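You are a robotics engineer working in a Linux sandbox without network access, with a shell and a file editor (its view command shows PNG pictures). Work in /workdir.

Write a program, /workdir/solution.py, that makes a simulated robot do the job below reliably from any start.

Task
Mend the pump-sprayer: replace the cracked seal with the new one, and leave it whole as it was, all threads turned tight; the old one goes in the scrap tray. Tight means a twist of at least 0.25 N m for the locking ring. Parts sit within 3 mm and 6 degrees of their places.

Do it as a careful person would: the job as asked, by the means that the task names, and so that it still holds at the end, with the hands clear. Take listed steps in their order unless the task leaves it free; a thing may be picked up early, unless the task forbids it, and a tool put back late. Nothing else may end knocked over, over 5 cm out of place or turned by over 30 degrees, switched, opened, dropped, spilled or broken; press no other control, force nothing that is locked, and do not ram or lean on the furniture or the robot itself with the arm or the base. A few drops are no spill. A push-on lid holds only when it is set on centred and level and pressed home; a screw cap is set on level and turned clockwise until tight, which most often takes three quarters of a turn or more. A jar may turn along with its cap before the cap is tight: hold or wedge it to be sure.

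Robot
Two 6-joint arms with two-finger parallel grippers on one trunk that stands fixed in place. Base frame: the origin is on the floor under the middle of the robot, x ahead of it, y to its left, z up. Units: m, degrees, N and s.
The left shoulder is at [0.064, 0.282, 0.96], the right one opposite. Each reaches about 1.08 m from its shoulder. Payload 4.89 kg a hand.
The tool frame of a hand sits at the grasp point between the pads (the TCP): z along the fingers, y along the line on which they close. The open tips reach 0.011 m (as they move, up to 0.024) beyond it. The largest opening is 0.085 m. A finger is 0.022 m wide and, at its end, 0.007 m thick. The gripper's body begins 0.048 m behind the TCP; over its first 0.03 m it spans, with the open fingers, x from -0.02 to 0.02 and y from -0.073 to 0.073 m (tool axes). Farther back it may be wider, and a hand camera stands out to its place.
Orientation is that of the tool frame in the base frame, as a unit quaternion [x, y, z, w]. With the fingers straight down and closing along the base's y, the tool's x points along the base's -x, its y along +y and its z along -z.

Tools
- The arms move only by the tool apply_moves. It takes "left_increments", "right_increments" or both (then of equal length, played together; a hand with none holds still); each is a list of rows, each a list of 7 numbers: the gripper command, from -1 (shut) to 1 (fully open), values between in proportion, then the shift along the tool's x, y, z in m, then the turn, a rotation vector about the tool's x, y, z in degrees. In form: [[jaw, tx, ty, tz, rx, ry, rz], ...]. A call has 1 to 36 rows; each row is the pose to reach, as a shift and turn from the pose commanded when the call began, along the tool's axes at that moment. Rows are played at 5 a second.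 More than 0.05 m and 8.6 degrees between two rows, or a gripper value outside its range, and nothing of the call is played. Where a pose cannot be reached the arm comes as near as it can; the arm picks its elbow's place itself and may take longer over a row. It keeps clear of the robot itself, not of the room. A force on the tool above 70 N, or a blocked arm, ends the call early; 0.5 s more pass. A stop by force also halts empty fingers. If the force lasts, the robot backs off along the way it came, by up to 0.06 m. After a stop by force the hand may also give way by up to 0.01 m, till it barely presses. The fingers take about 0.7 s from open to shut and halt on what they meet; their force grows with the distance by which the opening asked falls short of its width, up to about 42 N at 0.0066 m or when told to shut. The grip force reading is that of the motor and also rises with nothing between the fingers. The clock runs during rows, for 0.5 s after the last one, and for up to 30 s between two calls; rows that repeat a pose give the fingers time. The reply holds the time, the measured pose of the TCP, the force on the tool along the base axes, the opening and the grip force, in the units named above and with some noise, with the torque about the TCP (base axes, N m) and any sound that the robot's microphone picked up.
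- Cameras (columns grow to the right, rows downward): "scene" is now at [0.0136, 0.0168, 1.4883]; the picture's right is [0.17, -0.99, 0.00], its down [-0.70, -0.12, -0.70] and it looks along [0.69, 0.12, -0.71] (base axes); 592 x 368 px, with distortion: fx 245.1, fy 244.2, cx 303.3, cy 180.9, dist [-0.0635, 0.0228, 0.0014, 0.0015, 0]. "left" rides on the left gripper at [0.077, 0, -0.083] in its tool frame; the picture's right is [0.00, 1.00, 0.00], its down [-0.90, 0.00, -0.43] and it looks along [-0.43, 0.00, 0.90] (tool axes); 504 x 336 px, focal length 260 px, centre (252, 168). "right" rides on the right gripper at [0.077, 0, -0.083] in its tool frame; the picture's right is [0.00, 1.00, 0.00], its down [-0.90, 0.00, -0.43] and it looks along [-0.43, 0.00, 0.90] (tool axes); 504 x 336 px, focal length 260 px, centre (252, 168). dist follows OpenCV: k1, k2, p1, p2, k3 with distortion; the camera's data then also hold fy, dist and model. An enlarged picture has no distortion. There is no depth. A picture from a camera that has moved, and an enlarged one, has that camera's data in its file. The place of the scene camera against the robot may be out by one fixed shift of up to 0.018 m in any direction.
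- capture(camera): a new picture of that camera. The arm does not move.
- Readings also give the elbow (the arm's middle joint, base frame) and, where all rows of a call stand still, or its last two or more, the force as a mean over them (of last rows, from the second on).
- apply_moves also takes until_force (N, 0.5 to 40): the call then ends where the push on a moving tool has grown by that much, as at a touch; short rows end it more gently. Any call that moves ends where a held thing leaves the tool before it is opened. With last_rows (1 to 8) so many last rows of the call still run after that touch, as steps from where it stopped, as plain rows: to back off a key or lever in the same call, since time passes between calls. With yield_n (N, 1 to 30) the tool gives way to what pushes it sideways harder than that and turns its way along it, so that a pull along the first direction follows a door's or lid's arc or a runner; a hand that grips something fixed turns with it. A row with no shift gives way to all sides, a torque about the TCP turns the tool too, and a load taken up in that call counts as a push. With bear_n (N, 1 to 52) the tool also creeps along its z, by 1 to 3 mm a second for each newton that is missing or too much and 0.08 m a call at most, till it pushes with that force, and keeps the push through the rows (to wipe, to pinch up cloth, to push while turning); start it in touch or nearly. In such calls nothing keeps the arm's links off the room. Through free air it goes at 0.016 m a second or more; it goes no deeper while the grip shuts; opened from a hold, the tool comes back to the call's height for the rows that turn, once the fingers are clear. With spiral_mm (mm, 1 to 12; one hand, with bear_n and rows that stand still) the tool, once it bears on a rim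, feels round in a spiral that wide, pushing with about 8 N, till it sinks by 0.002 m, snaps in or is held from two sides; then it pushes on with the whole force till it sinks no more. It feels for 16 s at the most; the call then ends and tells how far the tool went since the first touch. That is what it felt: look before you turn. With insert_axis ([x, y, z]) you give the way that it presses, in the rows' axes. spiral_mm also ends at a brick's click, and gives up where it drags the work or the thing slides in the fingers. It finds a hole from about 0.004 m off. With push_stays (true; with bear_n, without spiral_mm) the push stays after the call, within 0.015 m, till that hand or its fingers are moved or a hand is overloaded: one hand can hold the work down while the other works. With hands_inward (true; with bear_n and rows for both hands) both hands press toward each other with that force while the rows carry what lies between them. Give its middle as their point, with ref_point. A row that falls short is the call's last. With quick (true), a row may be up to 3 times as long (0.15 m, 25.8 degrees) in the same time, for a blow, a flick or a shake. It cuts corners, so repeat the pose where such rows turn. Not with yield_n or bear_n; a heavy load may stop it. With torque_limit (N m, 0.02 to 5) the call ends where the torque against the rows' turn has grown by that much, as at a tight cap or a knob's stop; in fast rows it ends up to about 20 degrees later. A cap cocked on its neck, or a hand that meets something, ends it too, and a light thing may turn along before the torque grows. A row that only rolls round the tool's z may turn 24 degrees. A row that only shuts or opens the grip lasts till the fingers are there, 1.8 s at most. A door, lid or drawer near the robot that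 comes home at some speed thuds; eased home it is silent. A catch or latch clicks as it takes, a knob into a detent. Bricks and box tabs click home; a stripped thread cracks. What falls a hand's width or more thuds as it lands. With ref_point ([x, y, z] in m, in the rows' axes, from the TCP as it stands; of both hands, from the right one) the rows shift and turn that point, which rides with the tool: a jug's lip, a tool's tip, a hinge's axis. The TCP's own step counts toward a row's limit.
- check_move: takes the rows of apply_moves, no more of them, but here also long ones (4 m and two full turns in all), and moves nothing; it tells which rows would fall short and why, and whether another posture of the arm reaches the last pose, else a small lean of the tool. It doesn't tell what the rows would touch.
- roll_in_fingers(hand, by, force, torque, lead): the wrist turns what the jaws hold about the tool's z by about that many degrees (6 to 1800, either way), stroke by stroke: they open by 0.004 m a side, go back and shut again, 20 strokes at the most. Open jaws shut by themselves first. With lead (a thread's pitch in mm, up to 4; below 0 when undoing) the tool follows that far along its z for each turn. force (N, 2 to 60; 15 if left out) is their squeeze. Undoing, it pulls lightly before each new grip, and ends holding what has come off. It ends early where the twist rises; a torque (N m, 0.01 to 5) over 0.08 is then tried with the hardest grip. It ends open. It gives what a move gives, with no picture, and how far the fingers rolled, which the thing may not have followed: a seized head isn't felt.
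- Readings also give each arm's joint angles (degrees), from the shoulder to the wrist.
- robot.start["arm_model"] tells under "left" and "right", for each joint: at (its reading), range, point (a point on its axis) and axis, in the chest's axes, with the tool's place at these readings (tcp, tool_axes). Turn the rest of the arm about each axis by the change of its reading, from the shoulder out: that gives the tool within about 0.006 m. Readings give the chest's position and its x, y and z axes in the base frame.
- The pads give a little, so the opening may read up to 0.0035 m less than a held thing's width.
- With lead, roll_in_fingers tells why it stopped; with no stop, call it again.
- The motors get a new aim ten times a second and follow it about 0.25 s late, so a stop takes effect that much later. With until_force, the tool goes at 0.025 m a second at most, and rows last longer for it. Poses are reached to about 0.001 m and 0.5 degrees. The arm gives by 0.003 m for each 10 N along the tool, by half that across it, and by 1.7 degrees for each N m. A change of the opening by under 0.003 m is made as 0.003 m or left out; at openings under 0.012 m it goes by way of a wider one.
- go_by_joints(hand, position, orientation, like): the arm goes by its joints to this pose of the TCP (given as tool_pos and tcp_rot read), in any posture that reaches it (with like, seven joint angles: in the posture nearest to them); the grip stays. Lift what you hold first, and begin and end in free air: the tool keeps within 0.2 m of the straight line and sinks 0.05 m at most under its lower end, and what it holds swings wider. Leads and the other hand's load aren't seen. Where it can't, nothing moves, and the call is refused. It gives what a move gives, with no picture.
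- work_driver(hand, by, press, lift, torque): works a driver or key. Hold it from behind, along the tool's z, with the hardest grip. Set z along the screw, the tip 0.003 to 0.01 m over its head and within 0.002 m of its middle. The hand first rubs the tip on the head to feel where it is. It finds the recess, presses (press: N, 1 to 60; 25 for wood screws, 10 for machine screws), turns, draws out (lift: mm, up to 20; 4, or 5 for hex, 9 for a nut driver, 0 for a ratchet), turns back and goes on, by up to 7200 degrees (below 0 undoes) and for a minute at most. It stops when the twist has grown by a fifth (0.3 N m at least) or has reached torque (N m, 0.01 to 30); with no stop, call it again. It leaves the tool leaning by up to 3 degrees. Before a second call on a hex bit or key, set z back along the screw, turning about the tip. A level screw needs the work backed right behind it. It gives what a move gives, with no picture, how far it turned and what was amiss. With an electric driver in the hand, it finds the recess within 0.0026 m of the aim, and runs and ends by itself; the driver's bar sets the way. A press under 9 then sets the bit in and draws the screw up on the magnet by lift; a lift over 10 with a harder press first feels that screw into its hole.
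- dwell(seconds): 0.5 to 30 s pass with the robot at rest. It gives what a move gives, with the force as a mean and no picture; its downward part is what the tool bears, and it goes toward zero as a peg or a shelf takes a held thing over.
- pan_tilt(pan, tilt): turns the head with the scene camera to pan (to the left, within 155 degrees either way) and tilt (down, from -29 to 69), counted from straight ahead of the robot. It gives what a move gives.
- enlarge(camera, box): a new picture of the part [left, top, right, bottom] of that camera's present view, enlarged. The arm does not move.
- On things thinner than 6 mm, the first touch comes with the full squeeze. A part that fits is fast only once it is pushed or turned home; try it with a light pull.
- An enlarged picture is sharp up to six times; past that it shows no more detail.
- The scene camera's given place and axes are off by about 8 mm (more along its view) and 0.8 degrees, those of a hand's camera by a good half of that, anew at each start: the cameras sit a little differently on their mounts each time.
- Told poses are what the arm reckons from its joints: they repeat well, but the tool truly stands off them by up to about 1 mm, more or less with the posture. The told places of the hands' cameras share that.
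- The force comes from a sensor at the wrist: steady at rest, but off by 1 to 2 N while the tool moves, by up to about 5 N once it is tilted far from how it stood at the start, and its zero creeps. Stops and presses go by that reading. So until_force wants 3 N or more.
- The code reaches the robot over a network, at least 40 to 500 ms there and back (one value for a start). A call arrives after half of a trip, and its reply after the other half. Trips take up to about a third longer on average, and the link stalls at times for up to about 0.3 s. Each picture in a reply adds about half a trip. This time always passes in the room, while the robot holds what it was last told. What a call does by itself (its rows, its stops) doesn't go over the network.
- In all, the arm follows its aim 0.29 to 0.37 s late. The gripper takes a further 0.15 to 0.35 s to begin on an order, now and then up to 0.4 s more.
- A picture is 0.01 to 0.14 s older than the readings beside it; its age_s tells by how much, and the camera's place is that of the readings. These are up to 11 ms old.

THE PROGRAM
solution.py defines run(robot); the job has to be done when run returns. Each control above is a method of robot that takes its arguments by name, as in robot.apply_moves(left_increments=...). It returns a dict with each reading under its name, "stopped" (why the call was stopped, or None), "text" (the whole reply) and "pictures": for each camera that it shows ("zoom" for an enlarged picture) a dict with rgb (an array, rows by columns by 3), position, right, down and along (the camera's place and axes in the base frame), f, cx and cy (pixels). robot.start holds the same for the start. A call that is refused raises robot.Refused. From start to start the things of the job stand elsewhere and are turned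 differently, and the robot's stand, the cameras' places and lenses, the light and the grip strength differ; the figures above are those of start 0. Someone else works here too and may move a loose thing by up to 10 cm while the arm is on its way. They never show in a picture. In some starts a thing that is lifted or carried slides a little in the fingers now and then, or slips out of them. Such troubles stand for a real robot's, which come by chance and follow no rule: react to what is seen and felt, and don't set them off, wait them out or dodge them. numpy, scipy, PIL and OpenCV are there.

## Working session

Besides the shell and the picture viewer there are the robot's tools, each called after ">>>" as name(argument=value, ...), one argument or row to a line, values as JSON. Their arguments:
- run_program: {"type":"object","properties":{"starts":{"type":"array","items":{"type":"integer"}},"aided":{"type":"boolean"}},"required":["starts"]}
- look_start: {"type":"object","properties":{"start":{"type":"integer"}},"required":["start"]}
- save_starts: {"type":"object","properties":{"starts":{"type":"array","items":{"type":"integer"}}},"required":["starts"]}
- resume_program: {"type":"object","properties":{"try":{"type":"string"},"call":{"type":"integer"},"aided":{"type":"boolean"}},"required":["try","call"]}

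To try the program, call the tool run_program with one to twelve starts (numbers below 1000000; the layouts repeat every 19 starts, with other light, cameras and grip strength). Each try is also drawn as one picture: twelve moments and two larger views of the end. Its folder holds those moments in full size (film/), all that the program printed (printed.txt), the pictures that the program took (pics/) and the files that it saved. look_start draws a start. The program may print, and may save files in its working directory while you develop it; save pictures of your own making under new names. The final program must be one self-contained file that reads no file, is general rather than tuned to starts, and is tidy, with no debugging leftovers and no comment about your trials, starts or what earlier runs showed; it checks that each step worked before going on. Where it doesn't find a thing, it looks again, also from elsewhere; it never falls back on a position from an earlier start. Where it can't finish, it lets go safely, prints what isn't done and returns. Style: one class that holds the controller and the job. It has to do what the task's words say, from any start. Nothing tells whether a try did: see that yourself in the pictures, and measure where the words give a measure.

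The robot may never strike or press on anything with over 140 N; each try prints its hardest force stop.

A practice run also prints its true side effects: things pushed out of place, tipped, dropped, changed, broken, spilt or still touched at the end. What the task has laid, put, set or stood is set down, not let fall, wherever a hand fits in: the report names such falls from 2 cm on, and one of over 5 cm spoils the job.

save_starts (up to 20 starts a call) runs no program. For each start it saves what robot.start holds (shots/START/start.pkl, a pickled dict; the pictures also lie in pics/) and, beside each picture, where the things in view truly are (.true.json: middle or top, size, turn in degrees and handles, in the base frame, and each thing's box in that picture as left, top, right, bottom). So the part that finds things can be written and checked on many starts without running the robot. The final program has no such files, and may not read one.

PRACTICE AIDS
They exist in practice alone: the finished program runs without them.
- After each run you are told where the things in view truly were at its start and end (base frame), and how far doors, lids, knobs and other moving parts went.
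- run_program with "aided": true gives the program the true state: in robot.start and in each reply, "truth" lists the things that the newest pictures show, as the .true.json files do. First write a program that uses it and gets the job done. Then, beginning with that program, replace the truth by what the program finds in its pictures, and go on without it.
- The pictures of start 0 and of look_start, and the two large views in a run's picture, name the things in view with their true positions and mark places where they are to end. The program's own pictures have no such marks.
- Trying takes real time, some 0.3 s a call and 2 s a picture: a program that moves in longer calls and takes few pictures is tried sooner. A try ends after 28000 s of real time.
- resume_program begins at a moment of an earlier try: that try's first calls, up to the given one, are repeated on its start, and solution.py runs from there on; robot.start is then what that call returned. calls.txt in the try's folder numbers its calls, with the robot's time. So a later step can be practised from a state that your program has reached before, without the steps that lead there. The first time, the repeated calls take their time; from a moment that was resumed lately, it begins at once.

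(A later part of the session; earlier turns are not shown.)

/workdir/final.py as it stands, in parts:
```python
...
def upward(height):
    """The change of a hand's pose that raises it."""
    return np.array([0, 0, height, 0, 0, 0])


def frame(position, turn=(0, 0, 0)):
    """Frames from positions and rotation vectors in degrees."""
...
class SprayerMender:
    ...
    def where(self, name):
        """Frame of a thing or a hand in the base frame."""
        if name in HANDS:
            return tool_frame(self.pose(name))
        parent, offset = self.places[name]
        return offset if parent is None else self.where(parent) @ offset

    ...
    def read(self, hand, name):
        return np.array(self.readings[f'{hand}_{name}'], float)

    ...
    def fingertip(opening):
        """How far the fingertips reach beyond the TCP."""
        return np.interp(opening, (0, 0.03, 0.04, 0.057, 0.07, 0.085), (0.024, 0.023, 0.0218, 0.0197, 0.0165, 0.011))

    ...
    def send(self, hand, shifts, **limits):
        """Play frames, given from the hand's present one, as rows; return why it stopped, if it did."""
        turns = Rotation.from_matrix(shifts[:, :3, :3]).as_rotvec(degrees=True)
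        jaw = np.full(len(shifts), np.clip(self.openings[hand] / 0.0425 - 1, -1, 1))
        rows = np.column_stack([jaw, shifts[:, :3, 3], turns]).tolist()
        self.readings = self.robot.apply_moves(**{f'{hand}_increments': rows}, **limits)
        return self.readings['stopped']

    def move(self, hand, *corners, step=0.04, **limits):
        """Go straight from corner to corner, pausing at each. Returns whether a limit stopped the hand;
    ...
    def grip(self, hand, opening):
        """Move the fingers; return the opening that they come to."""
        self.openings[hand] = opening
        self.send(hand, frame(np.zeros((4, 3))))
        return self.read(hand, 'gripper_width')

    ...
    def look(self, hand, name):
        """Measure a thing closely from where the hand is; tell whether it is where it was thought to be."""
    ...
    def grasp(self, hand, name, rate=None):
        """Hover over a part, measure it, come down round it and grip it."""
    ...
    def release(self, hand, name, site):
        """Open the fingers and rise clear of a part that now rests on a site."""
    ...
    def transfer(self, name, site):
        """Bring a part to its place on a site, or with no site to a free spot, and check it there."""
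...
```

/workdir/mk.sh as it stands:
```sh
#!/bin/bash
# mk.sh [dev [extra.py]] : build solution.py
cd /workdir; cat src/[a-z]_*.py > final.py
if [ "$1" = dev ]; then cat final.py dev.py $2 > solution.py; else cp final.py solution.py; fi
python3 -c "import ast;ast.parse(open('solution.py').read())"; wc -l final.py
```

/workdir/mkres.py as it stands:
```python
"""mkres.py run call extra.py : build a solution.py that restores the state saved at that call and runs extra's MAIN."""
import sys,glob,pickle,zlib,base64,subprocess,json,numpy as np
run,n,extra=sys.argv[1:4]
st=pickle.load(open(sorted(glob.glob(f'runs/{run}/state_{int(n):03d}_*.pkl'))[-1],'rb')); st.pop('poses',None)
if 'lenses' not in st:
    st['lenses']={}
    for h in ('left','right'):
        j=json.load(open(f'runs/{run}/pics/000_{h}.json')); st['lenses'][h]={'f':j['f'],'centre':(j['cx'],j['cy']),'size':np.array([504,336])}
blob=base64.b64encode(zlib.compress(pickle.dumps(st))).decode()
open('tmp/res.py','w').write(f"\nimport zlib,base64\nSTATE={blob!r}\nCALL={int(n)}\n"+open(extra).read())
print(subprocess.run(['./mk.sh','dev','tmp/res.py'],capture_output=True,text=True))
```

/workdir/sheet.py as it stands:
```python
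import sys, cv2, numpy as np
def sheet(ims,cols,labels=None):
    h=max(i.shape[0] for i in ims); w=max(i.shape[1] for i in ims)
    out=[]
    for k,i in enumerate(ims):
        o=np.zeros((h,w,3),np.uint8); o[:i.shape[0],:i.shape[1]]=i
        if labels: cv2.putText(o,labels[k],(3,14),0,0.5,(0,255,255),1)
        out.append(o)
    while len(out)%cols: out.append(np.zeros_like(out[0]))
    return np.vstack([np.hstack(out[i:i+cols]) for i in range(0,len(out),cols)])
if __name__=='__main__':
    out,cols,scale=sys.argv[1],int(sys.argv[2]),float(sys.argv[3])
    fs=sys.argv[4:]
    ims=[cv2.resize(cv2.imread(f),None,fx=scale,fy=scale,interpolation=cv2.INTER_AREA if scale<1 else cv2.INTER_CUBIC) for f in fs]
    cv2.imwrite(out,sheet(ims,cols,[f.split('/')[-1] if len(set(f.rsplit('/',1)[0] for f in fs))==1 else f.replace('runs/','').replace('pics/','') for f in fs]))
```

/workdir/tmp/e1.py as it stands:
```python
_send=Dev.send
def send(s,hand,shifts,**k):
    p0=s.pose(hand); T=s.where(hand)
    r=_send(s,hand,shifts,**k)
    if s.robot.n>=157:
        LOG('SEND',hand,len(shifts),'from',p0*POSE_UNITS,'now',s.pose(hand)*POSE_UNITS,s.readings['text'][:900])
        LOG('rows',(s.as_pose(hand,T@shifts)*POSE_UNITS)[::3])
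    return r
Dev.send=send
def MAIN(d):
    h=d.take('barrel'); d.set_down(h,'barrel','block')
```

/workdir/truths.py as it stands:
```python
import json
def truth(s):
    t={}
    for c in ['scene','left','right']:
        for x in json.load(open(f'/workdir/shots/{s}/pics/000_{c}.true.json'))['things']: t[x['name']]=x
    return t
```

View /workdir/start0/pics/000_scene.png

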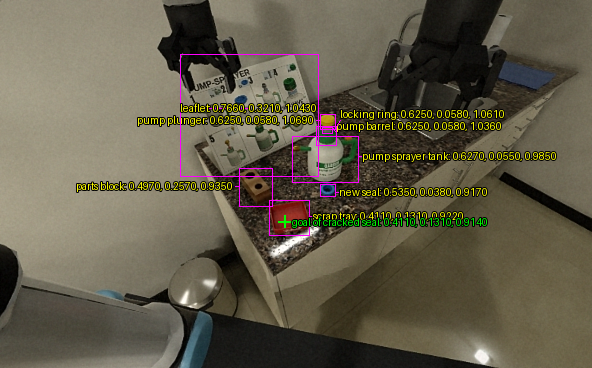

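```bash
cd /workdir && cat src/d_survey.py; ls tmp | tr '\n' ' ' | cut -c1-3000
```

```text
    def agreement(self, views, frames, points, colours):
        """For each frame and each of a thing's points, how far the views show its colour there."""
        if len(frames) > 2000:
            return np.vstack([self.agreement(views, half, points, colours) for half in np.array_split(frames, 2)])
        carried = apply(frames, points)
        agreeing, seen = np.zeros(carried.shape[:2]), np.ones(carried.shape[:2])
        for view in views:
            pixels = self.project(view, carried)
            for colour in set(colours):
                values = self.sample(view['masks'][colour], pixels[:, colours == colour])
                agreeing[:, colours == colour] += np.nan_to_num(values)
                seen[:, colours == colour] += np.isfinite(values)
        return agreeing / seen

    def excusing(self, view, name):
        """A view without what may hide a thing or pass for it: the fingers, their load, the tank, the block."""
        tip, half = self.fingertip(view['opening']), view['opening'] / 2
        finger = np.array([(x, half + y, z) for x in (-0.018, 0.018)
                           for y, z in ((0, tip), (0.012, tip), (-0.025, -0.06), (0.04, -0.05))])
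        covers = [apply(view['tool'], finger * (1, side, 1)) for side in (-1, 1)]
        covers += [self.skin([part])[0] for part in self.held(view['hand']) if part != name]
        if name != 'tank':
            covers.append(apply(self.where('tank'), np.vstack([circle(0.055, h, 24) for h in (0, 0.11)])))
        if name == 'old seal':
            covers.append(self.skin(['block'])[0])
        covered = self.silhouette(view, covers)
        masks = {colour: np.where(covered & ~(mask & (colour == 'blue')), np.float16('nan'), mask)
                 for colour, mask in view['masks'].items()}
        return dict(view, masks=masks)

    def search(self, name, views, spots):
        """Put a thing's model where its colours best match the views, trying these spots."""
        random = np.random.default_rng(0)
        views = [self.excusing(view, name) for view in views]
        points, colours = self.skin(self.group(name))
        eyes = apply(self.where(name), np.array([(0, 0.3, 0.6), (0, -0.3, 0.6)]))
        outer = ~np.all([self.hidden(eye, points, self.group(name), skip=3) for eye in eyes], 0)
        weight = np.array([np.sum(outer & (colours == colour)) + 10.0 for colour in colours]) ** -0.7 * outer
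        chosen = random.choice(len(points), 100, p=weight / weight.sum())
        points, colours = apply(np.linalg.inv(self.where(name)), points[chosen]), colours[chosen]
        halo = circle(np.hypot(*points[:, :2].T).max() + 0.03, 0, 12)
        points, colours = np.vstack([points, halo]), np.r_[colours, [self.shapes[name]['skin'][0][0]] * 12]
        votes = np.r_[np.full(100, 1 / 100), np.full(12, -0.5 / 12)]

        def frames(trials):
            return frame(np.column_stack([trials[:, :2], np.full(len(trials), self.counter)]),
                         trials[:, 2:] * UP)

        def best(trials, count):
            return trials[np.argsort(-self.agreement(views, frames(trials), points, colours) @ votes)[:count]]

        def turned(places, yaws):
            return np.array([(*place[:2], yaw) for place in places for yaw in yaws])

        trials = best(turned(spots, (0, 45, 90, 135) if name in BOXES else (0,)), 30)
        trials = best(turned(trials, range(0, 360, 6)), 20)
        for step in (0.004, 0.002, 0.001):
            nearby = trials + random.normal(size=(60, len(trials), 3)) * step * (1, 1, 1000)
            nearby[::3] += (0, 0, 180)
            trials = best(np.vstack([trials, *nearby]), 20)
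        self.attach(name, None, frames(trials[:1])[0])

    def orient(self, views):
        """Turn the tank's model till its handle and nozzle lie on those in the views; tell whether they do."""
        points, colours = zip(*[(point, colour) for colour, _, start, end in TUBES for point in
                                line((start[0], 0, start[1]), (end[0], 0, end[1]), 4) / 1000])
        frames = self.where('tank') @ frame(np.zeros((180, 3)), np.outer(np.arange(180) * 2, UP))
        points, colours = apply(frames, np.array(points)), np.array(colours)
        hits, seen = np.zeros(180), np.zeros(180)
        for view in views:
            visible = self.visible(view, points.reshape(-1, 3)).reshape(180, -1)
            for colour in set(colours):
                values = self.sample(view['masks'][colour], self.project(view, points[:, colours == colour]))
                hits += (np.nan_to_num(values) * visible[:, colours == colour]).sum(1)
            seen += visible.sum(1)
        best = np.argmax(ndimage.gaussian_filter1d(hits - 0.4 * seen, 1.5, mode='wrap'))
        self.attach('tank', None, frames[best])
        return hits[best] > max(0.45 * seen[best], 12)

    def coloured_share(self, name, views, white='white'):
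        """The share of a thing's visible points that have their colour within a millimetre in the views."""
        points, colours = self.skin(self.group(name))
        stride = min(3, len(points) // 300 + 1)
        points, colours = points[::stride], np.where(colours == 'white', white, colours)[::stride]
        values = []
        for view in views:
            seen = self.visible(view, points, skip=2)
            for colour in set(colours[seen]):
                around = points[seen & (colours == colour), None] + circle(0.001, 0, 4)
                values.extend(np.nan_to_num(self.sample(view['masks'][colour], self.project(view, around))).max(1))
        return np.mean(values) if len(values) > 15 else 0.0

    def measure(self, name, views, spread=(0.003, 0.003, 0.001, 0, 0, 3), least=0.5):
        """Fit a standing thing's model to the views and tell whether the thing is really there. If it
        isn't, the model stays as it was."""
        parent, offset = self.places[name]
        start, outcomes = levelled(offset).copy(), []
        if name in CLOSE_UP:
            start[2, 3] = self.counter
        for yaw in (0, 180) if self.group(name) == ['block'] else (0,):
            self.places[name] = (parent, start @ frame((0, 0, 0), UP * yaw))
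            outcomes.append((self.fit(name, views, spread), self.places[name]))
        edges, self.places[name] = max(outcomes, key=lambda outcome: outcome[0])
        if (edges > least and self.coloured_share(name, views) > 0.55
                and (name != 'tank' or self.coloured_share(name, views, 'plain white') > 0.35)):
            return True
        self.places[name] = (parent, offset)
        return False

    def measure_held(self, name, view):
        """Find how a part lies in the fingers, where it may have slid; tell whether that worked."""
        hand, offset = self.places[name]
        squash, across = np.eye(4), offset[1, :3]
        if name == 'new seal':
            squash[:3, :3] -= np.outer(across, across) * (1 - view['opening'] / 0.045)
        best, grip = (0.5, offset), frame(UP * GRIPS[name].depth)
        for slide, turn in ((0, 0), *itertools.product((-0.006, 0, 0.006), (-14, 0, 14))):
            self.places[name] = (hand, grip @ frame(UP * slide, (0, turn, 0)) @ np.linalg.inv(grip) @ offset @ squash)
            edges = self.fit(name, [view], (0.003, 0.0007, 0.003, 1, 5, 1), self.where(hand) @ grip)
            if edges > best[0] and self.coloured_share(name, [view]) > 0.5:
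                best = (edges, self.places[name][1] @ np.linalg.inv(squash))
            if best[0] > 0.78:
                break
        self.places[name] = (hand, best[1])
        return best[0] > 0.5

    def detect(self, name, views, spots):
        """Search the views for a thing that stands at one of these spots; tell whether it is there."""
        before, least = self.places[name], 0.5 if name in CLOSE_UP else 0.62
        for _ in range(3):
            if len(spots) == 0:
                break
            self.search(name, views, spots)
            self.fit(name, views, (0.003, 0.003, 0.001, 0, 0, 3))
            self.search(name, views, self.where(name)[None, :3, 3])
            if (name != 'tank' or self.orient(views)) and self.measure(name, views, least=least):
                return True
            spots = spots[np.linalg.norm(spots - self.where(name)[:3, 3], axis=1) > 0.04]
        self.places[name] = before
        return False

    # ------------------------------------------------------------------ calibration and the map

    def calibrate(self, hand, views, doubt):
        """Find a camera's true mount from the counter's pattern, as seen from several sides, and the
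        counter's height, which may be off by `doubt`. False if the views have too little in common."""
        features = []
        for view in views:
            grey = cv2.normalize(view['image'].mean(2), None, 0, 255, cv2.NORM_MINMAX).astype(np.uint8)
            marks, looks = cv2.SIFT_create(3000, contrastThreshold=0.015,
                                           enable_precise_upscale=True).detectAndCompute(grey, None)
            if len(marks) > 30:
                flat = (np.array([mark.pt for mark in marks]) + 0.5 - view['centre']) / view['f']
                features.append((view['told'], np.column_stack([flat, np.ones(len(flat))]), looks))
        pairs = []
        for (told_a, rays_a, looks_a), (told_b, rays_b, looks_b) in itertools.combinations(features, 2):
            index = np.array([(a.queryIdx, a.trainIdx) for a, b in cv2.BFMatcher().knnMatch(looks_a, looks_b, 2)
                              if a.distance < 0.8 * b.distance])
            if len(index) >= 20:
                a, b = rays_a[index[:, 0]], rays_b[index[:, 1]]
                flat = cv2.findHomography(a[:, :2], b[:, :2], cv2.RANSAC, 0.005)[1].ravel() > 0
                if flat.sum() >= 20:
                    pairs.append((told_a, a[flat], told_b, b[flat]))
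        if len(pairs) < 4:
            return False

        def on_counter(x, told, rays):
            camera = told @ frame(x[:3], x[3:6])
            rays = rays @ camera[:3, :3].T
            return camera[:2, 3] + rays[:, :2] * (self.counter + doubt * x[6] - camera[2, 3]) / rays[:, 2:]

        def misfit(x):
            gaps = [(on_counter(x, *pair[:2]) - on_counter(x, *pair[2:])).ravel() / 0.0007
                    * min(1, np.sqrt(60 / len(pair[1]))) for pair in pairs]
            return np.concatenate(gaps + [x[:3] / 0.005, x[3:6] / 0.6, x[6:]])

        result = least_squares(misfit, np.zeros(7), loss='soft_l1', x_scale=(0.001,) * 3 + (0.06,) * 4)
        if np.median(np.abs(result.fun)) > 1:
            return False
        self.mounts[hand] = frame(result.x[:3], result.x[3:6])
        self.counter += doubt * result.x[6]
        return True

    def bare_counter(self, views):
        """The map's cells where two views of one camera show the same pattern at the counter's height."""
        def local(image):
            return cv2.blur(image, (11, 11))

        patterns = []
        for view in views:
            grey = self.sample(view['image'].mean(2), self.project(view, self.cells + UP * self.counter))
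            pattern = np.nan_to_num(grey - ndimage.uniform_filter(np.nan_to_num(grey), 7))
            patterns.append(pattern * ndimage.binary_erosion(np.isfinite(grey), iterations=4))
        bare = np.zeros(self.room.shape, bool)
        for (view_a, a), (view_b, b) in itertools.combinations(zip(views, patterns), 2):
            if view_a['hand'] == view_b['hand']:
                alike = local(a * b) / np.sqrt((local(a * a) + 1e-4) * (local(b * b) + 1e-4))
                bare |= ndimage.binary_opening(alike > 0.55, iterations=6)
        labels = ndimage.label(bare)[0]
        largest = labels == np.argmax(np.bincount(labels.ravel(), minlength=2)[1:]) + 1
        return ndimage.binary_erosion(ndimage.binary_fill_holes(largest), iterations=5)

    def chart(self, bare):
        """Note how much room there is at each cell, and take whatever lies behind the counter's
        free part, such as a wall or a leaflet, to rise steeply from it."""
        things = cKDTree(self.skin(self.places)[0][:, :2])
        under = things.query(self.cells[..., :2], distance_upper_bound=0.02)[0] < 1
        free = ndimage.binary_fill_holes(ndimage.binary_closing(bare | under, iterations=8))
        self.room = ndimage.distance_transform_edt(free) * CELL
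        beyond = ndimage.distance_transform_edt(~free) * CELL
        behind = np.maximum.accumulate(free, axis=0) & ~free & (beyond < 0.25)
        heights = self.counter + np.minimum(2.5 * beyond, 0.28)
        self.fixtures = (self.cells + UP * heights[..., None])[::3, ::3][behind[::3, ::3]]

    def spots(self, room, near=None, within=1.0, every=4):
        """Places on the counter with that much room, within some distance of a point."""
        spots = self.cells[::every, ::every][self.room[::every, ::every] >= room] + UP * self.counter
        return spots if near is None else spots[np.linalg.norm((spots - near)[:, :2], axis=1) < within]

a.png b.png cases.py e1.py m1.py m2.py m3.py o.jpg o.png p.py res.py s.png sceneA.png sceneB.png slides.py t1.py t2.py t3.py x1.py x10.py x11.py x12.py x2.py x3.py x4.py x5.py x6.py x7.py x8.py x9.py x9a.py 
```

```bash
cd /workdir && cat src/e_motion.py; cat dev.py
```

```text
    # ------------------------------------------------------------------ the arms

    def read(self, hand, name):
        return np.array(self.readings[f'{hand}_{name}'], float)

    def pose(self, hand):
        """A hand's measured pose."""
        tool = frame(self.read(hand, 'tool_pos'))
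        tool[:3, :3] = Rotation.from_quat(self.read(hand, 'tcp_rot')).as_matrix()
        return self.as_pose(hand, tool)

    def held(self, hand):
        """The things that a hand carries."""
        return self.group(hand)[1:]

    def gripping(self, hand):
        """Whether the fingers bear on something."""
        return self.read(hand, 'gripper_width') > 0.008 and self.read(hand, 'finger_force') > 0.7

    @staticmethod
    def fingertip(opening):
        """How far the fingertips reach beyond the TCP."""
        return np.interp(opening, (0, 0.03, 0.04, 0.057, 0.07, 0.085), (0.024, 0.023, 0.0218, 0.0197, 0.0165, 0.011))

    @staticmethod
    def wrist(hand, tools):
        """For tool frames: the three wrist joints, the azimuth at the middle of the last joint's
        range, and that joint's angle."""
        base, offset = ARM_BASES[hand], -0.134 if hand == 'left' else 0.134
        fingers = tools[..., :3, 2]
        third = tools[..., :3, 3] - 0.242 * fingers
        spread = np.maximum(np.linalg.norm((third - base)[..., :2], axis=-1), 0.15)
        plane = np.radians(bearing(third - base)) - np.arcsin(offset / spread)
        normal = np.stack([-np.sin(plane), np.cos(plane), np.zeros_like(plane)], -1)
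        link = np.cross(fingers, normal)
        link /= np.linalg.norm(link, axis=-1, keepdims=True)
        second = third - 0.0997 * link
        twist = np.degrees(np.arctan2((tools[..., :3, 1] * link).sum(-1), -(tools[..., :3, 0] * link).sum(-1)))
        return np.stack([second - offset * normal, second, third], -2), np.degrees(plane) + 180, twist

    def as_pose(self, hand, tools):
        """Hand poses of tool frames, with the azimuth in the range that the wrist can turn through."""
        azimuth, tilt, roll = np.moveaxis(Rotation.from_matrix(tools[..., :3, :3]).as_euler('ZYX', degrees=True), -1, 0)
        middle = self.wrist(hand, tools)[1]
        return np.concatenate([tools[..., :3, 3], np.stack([middle + wrap(azimuth - middle), tilt, wrap(roll - 180)], -1)], -1)

    def reachable(self, hand, poses, spare=0.0):
        """Which poses an arm can reach, with some length and a matching turn of the wrist to spare."""
        joints, middle, twist = self.wrist(hand, tool_frame(poses))
        reach = np.linalg.norm(joints[..., 0, :] - ARM_BASES[hand], axis=-1)
        wound = np.maximum(np.abs(poses[..., 3] - middle), np.abs(twist))
        return (reach < REACH - spare) & (reach > 0.28) & (joints[..., 2, 0] > 0.2) & (wound < 165 - 200 * spare)

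    def balls(self, hand, poses, opening):
        """Centres and radii of balls that fill a hand and its wrist at these poses."""
        tip, half = self.fingertip(opening), opening / 2
        finger = [(x, half + 0.005, tip - back, 0.006) for x in (-0.006, 0.006) for back in (0.006, 0.017)]
        finger += [(0, half + 0.009, tip - 0.031, 0.012), (0, half + 0.015, tip - 0.047, 0.016),
                   (0, 0.6 * half + 0.029, -0.055, 0.019), (0, 0.04, -0.085, 0.025)]
        body = [(0, 0, -0.09, 0.042), (0, 0, -0.13, 0.042), (0, 0, -0.17, 0.045), (0, 0, -0.21, 0.05),
                (0.085, 0, -0.093, 0.034), (0.055, 0, -0.125, 0.028)]
        balls = np.vstack([finger, np.multiply(finger, (1, -1, 1, 1)), body])
        tools = tool_frame(poses)
        centres = np.concatenate([apply(tools, balls[:, :3]), self.wrist(hand, tools)[0]], -2)
        return centres, np.r_[balls[:, 3], 0.06, 0.06, 0.06]

    def gauge(self, hand, opening, ignore=(), load=True):
        """A function that tells, for poses of a hand, how far each of its balls stays from the counter,
        the things and the other hand. With `load`, what the hand carries counts as part of it."""
        things = [name for name in self.places if name not in self.held(hand) and name not in ignore]
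        cloud = cKDTree(np.vstack([self.skin(things)[0], self.fixtures, -UP]))
        other = OTHER[hand]
        other_centres, other_radii = self.balls(other, self.pose(other), self.read(other, 'gripper_width'))
        cargo = apply(np.linalg.inv(self.where(hand)), self.skin(self.held(hand) if load else [])[0])
        cargo = cargo[::len(cargo) // 150 + 1]

        def gaps(poses):
            centres, radii = self.balls(hand, poses, opening)
            centres = np.concatenate([centres, apply(tool_frame(poses), cargo)], -2)
            apart = np.linalg.norm(centres[..., None, :] - other_centres, axis=-1) - other_radii - 0.015
            nearest = np.minimum(cloud.query(centres, distance_upper_bound=0.12)[0], apart.min(-1))
            return np.minimum(nearest, centres[..., 2] - self.counter) - np.r_[radii, np.zeros(len(cargo))]
        return gaps

    @staticmethod
    def legs(corners, step, turn):
        """Poses along straight legs, at most `step` m and `turn` degrees apart; one list for each leg."""
        counts = [max(np.linalg.norm((b - a)[:3]) / step, np.linalg.norm((b - a)[3:]) / turn)
                  for a, b in zip(corners, corners[1:])]
        return [np.linspace(a, b, int(count) + 2)[1:] for a, b, count in zip(corners, corners[1:], counts)]

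    def send(self, hand, shifts, **limits):
        """Play frames, given from the hand's present one, as rows; return why it stopped, if it did."""
        turns = Rotation.from_matrix(shifts[:, :3, :3]).as_rotvec(degrees=True)
        jaw = np.full(len(shifts), np.clip(self.openings[hand] / 0.0425 - 1, -1, 1))
        rows = np.column_stack([jaw, shifts[:, :3, 3], turns]).tolist()
        self.readings = self.robot.apply_moves(**{f'{hand}_increments': rows}, **limits)
        return self.readings['stopped']

    def move(self, hand, *corners, step=0.04, **limits):
        """Go straight from corner to corner, pausing at each. Returns whether a limit stopped the hand;
        any other stop, or falling short, is an error."""
        start = self.pose(hand)
        legs = self.legs([start, *corners], step, 7.5)
        poses = np.vstack([start] + [np.vstack([leg, leg[-1:], leg[-1:]]) for leg in legs])
        while len(poses) > 1:
            tools = tool_frame(poses[:37])
            stopped = self.send(hand, np.linalg.inv(tools[0]) @ tools[1:], **limits)
            if not stopped:
                poses = poses[36:]
            elif limits and 'asked' in stopped:
                return True
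            elif 'left the tool' in stopped and self.held(hand) and self.gripping(hand):
                reached = np.abs((poses[:37] - self.pose(hand)) * POSE_UNITS).sum(1).argmin()
                poses = np.vstack([self.pose(hand), poses[reached:]])
            else:
                raise RuntimeError(f'the {hand} hand was stopped: {stopped}')
        if np.linalg.norm((self.pose(hand) - corners[-1])[:3]) > 0.006:
            raise RuntimeError(f'the {hand} hand fell short of its aim')
        return False

    def grip(self, hand, opening):
        """Move the fingers; return the opening that they come to."""
        self.openings[hand] = opening
        self.send(hand, frame(np.zeros((4, 3))))
        return self.read(hand, 'gripper_width')

    def route(self, hand, goal):
        """Corners of a clear way to a pose, over the things where it can be; None if there is none."""
        start = self.pose(hand)
        gaps = self.gauge(hand, max(self.openings[hand], self.read(hand, 'gripper_width')))
        ends = gaps(np.array([start, goal]))
        if ends[1].min() < 0:
            return None
        needed = np.minimum(0.012, ends.min(0) - 0.002)
        low = max(start[2], goal[2])
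        heights = [max(low, self.counter + 0.25), self.counter + 0.25, low, low + 0.05, low + 0.1]
        ways = [[]] if np.linalg.norm((goal - start)[:2]) < 0.03 else []
        ways += [[np.r_[end[:2], max(end[2], height), end[3:]] for end in (start, goal)] for height in heights]
        random = np.random.default_rng(0)
        for detour in np.linspace(0, 0.1, 150):
            middle = (start + goal) / 2 + np.r_[heading(random.uniform(0, 360)) * detour, random.normal(0, 40), 0, 0]
            middle[2] = low + random.uniform(0, 0.12)
            ways.append([np.r_[start[:2], start[2] + random.uniform(0, 1) * (middle[2] - start[2]), start[3:]], middle,
                         np.r_[goal[:2], goal[2] + random.uniform(0, 1) * (middle[2] - goal[2]), goal[3:]]])
        for way in ways:
            poses = np.vstack(self.legs([start, *way, goal], 0.012, 7))
            if self.reachable(hand, poses[1:], -0.004).all() and (gaps(poses) >= needed).all():
                return way + [goal]
        return None

    def travel(self, hand, goal):
        """Take a hand to a pose by a clear way, feeling its way where it comes down among the things."""
        corners = self.route(hand, goal)
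        if corners is None:
            raise RuntimeError(f'there is no clear way for the {hand} hand')
        way = [after for before, after in zip([self.pose(hand)] + corners, corners)
               if np.abs((after - before) * POSE_UNITS).max() > 2][:-1]
        above = ([self.pose(hand)] + way)[-1]
        lowest = self.skin(self.held(hand))[0][:, 2].min(initial=self.pose(hand)[2] - 0.024)
        if above[2] < goal[2] + 0.01 or lowest + goal[2] - self.pose(hand)[2] > self.counter + 0.21:
            self.move(hand, *way, goal)
            return
        if way:
            self.move(hand, *way)
        if self.move(hand, goal, until_force=10):
            self.move(hand, above)
            raise RuntimeError(f'something is in the way of the {hand} hand')

    def park(self, hand):
        """Take a hand out of the way, high over its own side."""
        goal = np.array([0.36, ARM_BASES[hand][1], 1.3, 180, 0, 0])
        if np.abs((self.pose(hand) - goal) * POSE_UNITS).max() > 3:
            self.travel(hand, goal)

    def choose(self, hand, tools, opening, retreat, ignore=(), penalty=0.0):
        """Of these tool frames, the pose with the most room, there and all along a retreat; None if
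        the hand fits nowhere."""
        poses = self.as_pose(hand, tools)
        stages = poses[:, None] + np.linspace(0, 1, 5)[:, None] * np.r_[retreat, 0, 0, 0]
        gaps = self.gauge(hand, opening, ignore, load=False)(stages.reshape(-1, 6)).reshape(len(poses), -1)
        fits = self.reachable(hand, stages.reshape(-1, 6), 0.003).reshape(len(poses), -1).all(1) & (gaps.min(1) > 0.001)
        change = poses - self.pose(hand)
        turn, shift = np.abs(change[:, 3]), np.linalg.norm(change[:, :2], axis=1)
        effort = turn / 400 + np.minimum(turn / 30 + 15 * shift, 0.9)
        cost = np.where(fits, 1000 * (np.maximum(0.025 - gaps, 0) ** 2).sum(1) + penalty + effort, np.inf)
        return poses[np.argmin(cost)] if np.isfinite(cost.min()) else None


# ---------------------------------------------------------------- development wrapper
import time, traceback, pickle, functools
np.set_printoptions(precision=1, suppress=True, linewidth=220)
TN={'tank':'pump sprayer tank','block':'parts block','tray':'scrap tray','new seal':'new seal','old seal':'cracked seal','barrel':'pump barrel','ring':'locking ring','plunger':'pump plunger'}
LEN={'new seal':.014,'old seal':.014,'barrel':.104,'ring':.03,'plunger':.098,'block':.05,'tray':.025,'tank':.15}
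class Tap:
    def __init__(s,r): s.r=r; s.start=r.start; s.Refused=r.Refused; s.n=0; s.truth={}; s.clock=0
    def __getattr__(s,k):
        def call(**kw):
            s.n+=1; rep=getattr(s.r,k)(**kw); s.clock=rep.get('clock',s.clock)
            for x in rep.get('truth') or []: s.truth[x['name']]=dict(x,n=s.n)
            ex=[l for l in rep['text'].split('\n') if l and not l.startswith(('left_','right_','chest','head pan','clock','left joints','right joints'))] if k=='apply_moves' else []
            ex=[l for l in ex if 'as was asked' not in l and 'amount asked' not in l]
            if ex: LOG('   !!',k,ex)
            return rep
        return call
_log=open('log.txt','w'); _depth=[0]; _tap=[None]
def LOG(*a): print('%4d %6.1f'%(_tap[0].n,_tap[0].clock),' '*_depth[0],*a,file=_log,flush=True)
class Dev(SprayerMender):
    k=0; _e=0; _p=-1
    def fit(s,*a,**k):
        e=super().fit(*a,**k); s._e=max(e,s._e); return e
    def coloured_share(s,*a):
        r=super().coloured_share(*a)
        if len(a)>2: s._p=r
        else: s._c=r
        return r
    def measure(s,name,views,*a,**k):
        s._c=s._p=-1; s._e=0; T0=s.where(name); return s.report(name,views,T0,super().measure(name,views,*a,**k))
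    def measure_held(s,name,view):
        s._c=-1; s._e=0; T0=s.where(name); return s.report(name,[view],T0,super().measure_held(name,view))
    def report(s,name,views,T0,ok):
        T=s.where(name); c=T[:3,3]+T[:3,2]*LEN[name]/2
        if name=='tank': c=c+T[:3,0]*.0035
        t=s.robot.truth.get(TN[name]); err=''
        if t and t['n']>=s.robot.n-1: err='err %s truetilt %s'%((c-t['centre'])*1000,t['tilt'])+(' yawerr %.1f'%wrap(bearing(T[:3,0])-t['yaw']) if name=='tank' else '')
        par=s.places[name][0]
        LOG('measure %s on %s: %s e%.2f c%.2f at %s lean %.1f moved %s'%(name,par,'ok' if ok else 'FAIL',s._e,s._c,T[:3,3]*1000,np.degrees(np.arccos(min(1,T[2,2]))),(T-T0)[:3,3]*1000),err+(' p%.2f'%s._p if name=='tank' else ''),('rel %s'%(s.places[name][1][:3,3]*1000) if par else ''),('w %.1f N %.1f'%(s.read(par,'gripper_width')*1000,s.read(par,'finger_force')) if par in HANDS else ''))
        vw=views[-1]; im=vw['raw'][:,:,::-1].copy()
        for u in s.project(vw,s.outline(vw,s.group(name))[0]): cv2.circle(im,(int(round(u[0]*4)),int(round(u[1]*4))),3,(255,0,255) if ok else (0,0,255),-1,cv2.LINE_AA,2)
        cv2.imwrite('m%03d_%s%s.jpg'%(s.robot.n,name.replace(' ',''),'' if ok else '_FAIL'),im)
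        return ok
    def move(s,hand,*c,**k):
        r=super().move(hand,*c,**k)
        if 'until_force' in k: LOG('guarded',hand,'stop' if r else 'free','short',(s.pose(hand)-c[-1])[:3]*1000,'z %.1f'%(s.pose(hand)[2]*1000),'F',s.read(hand,'contact_force'))
        return r
    def lift(s,hand,shift):
        LOG('lift',np.round(shift*1000,2).tolist()); return super().lift(hand,shift)
    def grip(s,hand,w):
        r=super().grip(hand,w); LOG('grip',hand,w,'->',r,'N',s.read(hand,'finger_force'),'F',s.read(hand,'contact_force')); return r
    def screw(s,d,st,**k):
        r=super().screw(d,st,**k); LOG('screw %.1f'%d,r,'az %.1f z %.1f'%(s.pose('left')[3],s.pose('left')[2]*1000),'T',s.read('left','ft_torque').tolist(),'F',s.read('left','contact_force')); return r
    def travel(s,hand,goal):
        LOG('travel',hand,goal*(1000,1000,1000,1,1,1)); return super().travel(hand,goal)
    def dump(s,tag):
        pickle.dump({'poses':{h:s.pose(h) for h in HANDS},**{k:v for k,v in s.__dict__.items() if k not in('robot','shapes','cells','readings')}},open('state_%03d_%s.pkl'%(s.robot.n,tag),'wb'))
def _wrap(n):
    f=getattr(Dev,n)
    def g(s,*a,**k):
        LOG('>',n,*[x for x in a if isinstance(x,(str,type(None)))]); _depth[0]+=1; t=time.process_time()
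        if n in('transfer','put_back','make_room'): s.room=s.room.astype('f2'); s.dump(n); s.room=s.room.astype('f8')
        try:
            r=f(s,*a,**k)
            if n in('spot_knob',): LOG('=',r[1]*1000)
            if n in('calibrate','touch_counter'): LOG('=',r,'counter %.1f'%(s.counter*1000),{h:s.mounts[h][:3,3]*1000 for h in HANDS})
            return r
        except Exception as e: LOG('RAISE',n,repr(e)); raise
        finally: _depth[0]-=1
    setattr(Dev,n,g)
for _n in 'review survey spot_knob calibrate touch_counter find detect grasp release strip take set_down transfer draw_barrel press_seal steady let_go unscrew screw_on shift_tank make_room put_back withdraw'.split(): _wrap(_n)
def snap(d,hand,tag):
    cv2.imwrite('x%03d_%s.jpg'%(d.robot.n+1,tag),d.robot.capture(camera=hand)['pictures'][hand]['rgb'][:,:,::-1])
def tru(d,name):
    t=d.robot.truth.get(TN[name]); return t and (np.array(t['centre'])*1000,t['tilt'],t['n'])
def V(*a): return np.array(a+(0,)*(6-len(a)),float)
def run(robot):
    _tap[0]=Tap(robot); robot.start.setdefault('pictures',{}); d=Dev(_tap[0])
    if 'STATE' in globals():
        d.__dict__.update(pickle.loads(zlib.decompress(base64.b64decode(STATE)))); d.room=d.room.astype('f8'); _tap[0].n=CALL
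        d.readings=d.robot.dwell(seconds=0.5)
    try: MAIN(d)
    except Exception: LOG(traceback.format_exc()); print(traceback.format_exc()[-600:])
    import resource; LOG('END cpu %.0f mem %d'%(time.process_time(),resource.getrusage(0).ru_maxrss/1024))
def MAIN(d): d.mend()
```

```bash
cd /workdir && ls runs | head -30 | tr '\n' ' '; ls runs/001*/ runs/001*/pics runs/002*/pics 2>/dev/null | tr '\n' ' ' | cut -c1-1500; cat e1.py | head -40; df -h . | tail -1
```

```text
002_start16 004_start0 005_start0 006_start0 007_start0 008_start0 009_start0 010_start0 011_start0 012_start0 013_start0 014_start13 014_start14 014_start17 014_start3 014_start7 014_start8 015_start0 016_start0 017_start0 018_start0 019_start0 020_start0 021_start1 021_start2 021_start3 021_start4 021_start5 021_start6 022_start2 runs/002_start16/pics: 000_left.json 000_left.png 000_right.json 000_right.png 000_scene.json 000_scene.png 002_zoom.json 002_zoom.png 003_zoom.json 003_zoom.png 004_zoom.json 004_zoom.png 005_zoom.json 005_zoom.png 006_zoom.json 006_zoom.png 007_zoom.json 007_zoom.png 008_zoom.json 008_zoom.png 009_zoom.json 009_zoom.png 010_zoom.json 010_zoom.png 011_zoom.json 011_zoom.png 
def run(robot):
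    d=Dev(robot)
    print(type(robot.start['truth']))
    c=d.T('locking ring'); yaw=d.truth['pump sprayer tank']['yaw']
    ax=np.array([c[0],c[1],0])
    # side view with the right camera
    a=yaw-90
    d.move('right',ax+hdir(a)*0.17+UP*1.25,ori(a,0),tag='r')
    d.move('right',ax+hdir(a)*0.20+UP*1.05,ori(a,50),tag='r')
    p=d.cap('right'); d.zoom('right',p,ax+UP*1.02,0.22); d.zoom('right',p,ax+UP*1.08,0.09); d.zoom('right',p,ax+hdir(yaw)*0.085+UP*0.98,0.12)
    d.move('left',ax+UP*1.2,ori(150),tag='l')
    d.cap('left')
    d.move('left',ax+UP*1.12,tag='l',hold=2)
    d.grip('left',0.036,'grip')
    d.cap('left'); d.zoom('right',p,ax+UP*1.11,0.12)
    for i in range(10):
        d.rel('left',[0,0,0.002 if i<5 else 0.01],hold=3,tag='up')
    d.zoom('right',p,ax+UP*1.09,0.2)
    print(d.truth)
/dev/vda        252G  5.2G   77G   7% /
```

```bash
cd /workdir && python3 sheet.py tmp/s.png 3 0.75 runs/002_start16/pics/00[2-7]_zoom.png && echo ok
```

```text
ok
```

View /workdir/tmp/s.png

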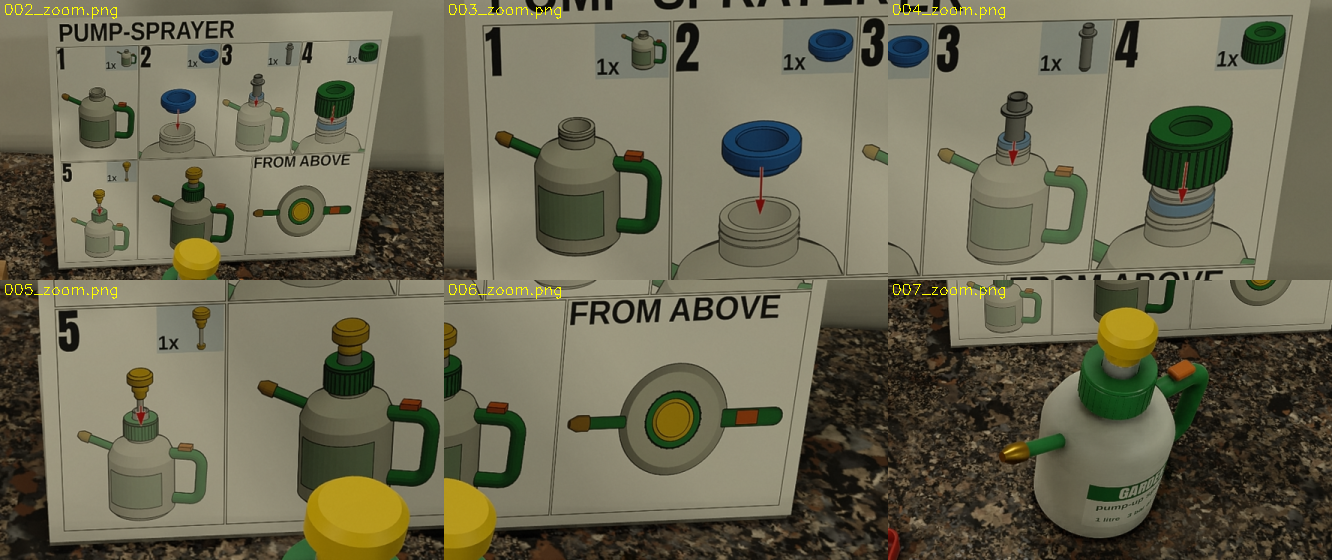

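```bash
cd /workdir && cat > tmp/x1.py <<'EOF'
def pull(d,name,tag):
    d.grasp('left',name); P=d.pose('left'); d.readings=d.robot.dwell(seconds=0.5); F0=d.read('left','contact_force')[2]; out=[]
    for k in range(7):
        T=d.where('left'); d.send('left',frame(np.outer([1,1,1,1],T[2,:3]*0.0012)))
        out.append('%.1f:%.1f'%((d.pose('left')[2]-P[2])*1000,d.read('left','contact_force')[2]))
    print(tag,name,'F0 %.1f'%F0,' '.join(out))
    d.move('left',P-upward(0.003),step=0.002,until_force=6); d.release('left',name,'tank')
def push(d,z,op):
    d.grip('left',op)
    pose=np.r_[d.where('tank')[:2,3],d.counter+z+d.fingertip(op),d.pose('left')[3],0,0]
    d.move('left',pose+upward(0.012)); d.move('left',pose-upward(0.025),step=0.002,until_force=35)
    d.readings=d.robot.dwell(seconds=1)
    print('pushed',d.read('left','contact_force'),'%.1f'%((d.pose('left')[2]-pose[2])*1000))
    d.move('left',pose+upward(0.04),step=0.02)
def MAIN(d):
    d.transfer('new seal','tank'); push(d,0.158,0.03); d.look('left','new seal')
    pull(d,'new seal','pressed')
    d.transfer('barrel','tank'); push(d,0.178,0.016); pull(d,'barrel','pressed')
    d.transfer('ring','tank')
    d.transfer('plunger','tank'); push(d,0.208,0.0); pull(d,'plunger','pressed')
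EOF
python3 mkres.py 055_start400 167 tmp/x1.py | cut -c1-200
```

```text
CompletedProcess(args=['./mk.sh', 'dev', 'tmp/res.py'], returncode=0, stdout='1548 final.py\n', stderr='')
```

>>> resume_program(
  try="055_start400",
  call=167,
)

```text
start 400: the program ran to its end; ended at 919 s after 204 calls; force stops 0; side effects: none; picture: runs/058_start400/film.png
truly, at the start (base frame, m): pump sprayer tank middle [0.679, -0.061, 0.985], turned -70.0 degrees; new seal middle [0.557, -0.116, 0.917], turned 121.0 degrees; pump barrel middle [0.678, -0.057, 1.036], turned -70.0 degrees; pump plunger middle [0.678, -0.057, 1.069], turned -70.0 degrees; locking ring middle [0.678, -0.057, 1.061], turned -70.0 degrees; scrap top [0.434, 0.041, 0.914], turned -69.0 degrees; parts block middle [0.532, 0.151, 0.935], turned -45.0 degrees; scrap tray middle [0.434, 0.041, 0.922], turned -69.0 degrees
truly, at the end (base frame, m): pump sprayer tank middle [0.64, -0.014, 0.985], turned -71.0 degrees; pump barrel middle [0.638, -0.01, 1.036], turned -132.0 degrees; pump plunger middle [0.638, -0.01, 1.069], turned -71.0 degrees; locking ring middle [0.639, -0.011, 1.061], turned 42.0 degrees; cracked seal middle [0.437, 0.038, 0.921], turned -85.0 degrees; scrap top [0.433, 0.042, 0.914], turned -69.0 degrees; leaflet middle [0.858, 0.071, 1.043], turned -43.0 degrees; parts block middle [0.532, 0.151, 0.935], turned -45.0 degrees; scrap tray middle [0.433, 0.042, 0.922], turned -69.0 degrees
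truly, parts that move: sink unit cupboard door turns from 0 (shut) to 94 (open) degrees: 0 at the start, 0 to 0 on the way, 0 at the end
pushed [-0.1  0.1  2.7] 0.1
pressed new seal F0 6.3 0.1:4.9 0.1:2.7 0.1:0.2 1.6:-0.4 2.7:-0.1 3.5:-0.8 5.3:-0.2
pushed [ 0.4 -1.   3.1] 0.7
pressed barrel F0 0.5 1.0:-0.1 1.8:-0.2 3.4:-0.4 4.3:-0.1 5.2:-0.2 7.2:-0.1 8.3:-0.1
pushed [-0.4 -0.4  2.7] -0.2
pressed plunger F0 3.0 0.0:0.1 1.9:-0.4 3.0:-0.3 3.9:-0.3 5.5:0.1 6.4:0.0 7.9:0.0
```

```bash
cd /workdir && cat > tmp/t9.py <<'EOF'
import truths, numpy as np
for k in range(19):
    t=truths.truth(k)
    t={x['name']:x for x in t} if isinstance(t,list) else t
    s=t.get('new seal'); k2=t['pump sprayer tank']; r=t.get('locking ring') or t.get('pump plunger')
    if s is None: print(k,'no seal'); continue
    v=np.array(s['centre'])-np.array(r['centre'])
    print(k,'d %.1f'%(np.hypot(*v[:2])*1000),'ang %.0f'%((np.degrees(np.arctan2(v[1],v[0]))-k2['yaw']+180)%360-180),'z',s['centre'][2],'tilt',s['tilt'],'tank tilt',k2['tilt'],k2['centre'][2],s.get('size'))
EOF
PYTHONPATH=. python3 tmp/t9.py; wc -l tmp/x*.py; ls runs | sed 's/_start/:/' | awk -F: '{a[$1]=a[$1]" "$2} END{for(k in a) print k":"a[k]}' | sort | tr '\n' ';'
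```

```text
0 d 92.2 ang -107 z 0.917 tilt 0 tank tilt 0 0.985 [0.045, 0.045, 0.014]
1 d 134.6 ang -84 z 0.917 tilt 0 tank tilt 0 0.985 [0.045, 0.045, 0.014]
2 d 97.9 ang -153 z 0.917 tilt 0 tank tilt 0 0.985 [0.045, 0.045, 0.014]
3 d 57.3 ang -75 z 0.92 tilt 6 tank tilt 0 0.985 [0.045, 0.045, 0.014]
4 d 77.2 ang -85 z 0.917 tilt 0 tank tilt 0 0.985 [0.045, 0.045, 0.014]
5 d 57.7 ang -45 z 0.92 tilt 5 tank tilt 0 0.985 [0.045, 0.045, 0.014]
6 d 62.2 ang -171 z 0.919 tilt 5 tank tilt 0 0.985 [0.045, 0.045, 0.014]
7 d 70.7 ang -147 z 0.917 tilt 1 tank tilt 2 0.986 [0.045, 0.045, 0.014]
8 d 87.5 ang -53 z 0.917 tilt 0 tank tilt 0 0.985 [0.045, 0.045, 0.014]
9 d 83.2 ang -179 z 0.917 tilt 0 tank tilt 0 0.985 [0.045, 0.045, 0.014]
10 d 191.3 ang -68 z 0.917 tilt 0 tank tilt 0 0.985 [0.045, 0.045, 0.014]
11 d 90.7 ang -49 z 0.917 tilt 0 tank tilt 0 0.985 [0.045, 0.045, 0.014]
12 d 130.1 ang -75 z 0.917 tilt 0 tank tilt 0 0.985 [0.045, 0.045, 0.014]
13 d 76.4 ang -157 z 0.917 tilt 0 tank tilt 0 0.985 [0.045, 0.045, 0.014]
14 d 205.9 ang -31 z 0.917 tilt 0 tank tilt 0 0.985 [0.045, 0.045, 0.014]
15 d 101.3 ang -91 z 0.917 tilt 0 tank tilt 0 0.985 [0.045, 0.045, 0.014]
16 d 126.4 ang -90 z 0.917 tilt 0 tank tilt 0 0.985 [0.045, 0.045, 0.014]
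17 d 52.3 ang -163 z 0.92 tilt 10 tank tilt 0 0.985 [0.045, 0.045, 0.014]
18 d 188.9 ang -58 z 0.917 tilt 0 tank tilt 0 0.985 [0.045, 0.045, 0.014]
   20 tmp/x1.py
   22 tmp/x10.py
   21 tmp/x11.py
   20 tmp/x12.py
   26 tmp/x2.py
    3 tmp/x3.py
    8 tmp/x4.py
   23 tmp/x5.py
   12 tmp/x6.py
   15 tmp/x7.py
   33 tmp/x8.py
    9 tmp/x9.py
   10 tmp/x9a.py
  222 total
002: 16;004: 0;005: 0;006: 0;007: 0;008: 0;009: 0;010: 0;011: 0;012: 0;013: 0;014: 13 14 17 3 7 8;015: 0;016: 0;017: 0;018: 0;019: 0;020: 0;021: 1 2 3 4 5 6;022: 2;023: 3;024: 3;025: 3;026: 17 3;027: 1 10 2 7 8 9;028: 2;029: 7;030: 7;031: 193 194 201 202 203 204 205 206 208;032: 202;033: 202;034: 193 194 202 204 205 209 221 222 224 227;035: 209;036: 209;037: 228 229 230 232 236 237 238 239 240 243;038: 240;039: 240;040: 240;041: 240;042: 240;043: 202 205 229 232 240 243;044: 229;045: 229;046: 229;047: 229;048: 202 205 222 224 229 239 240 243;049: 239;050: 380 381 382 384 388 389 390 391 394 396;051: 384;052: 384;053: 384;054: 384;055: 399 400 401 403 407 408 409 410 411 412;056: 3;057: 400;058: 400;
```

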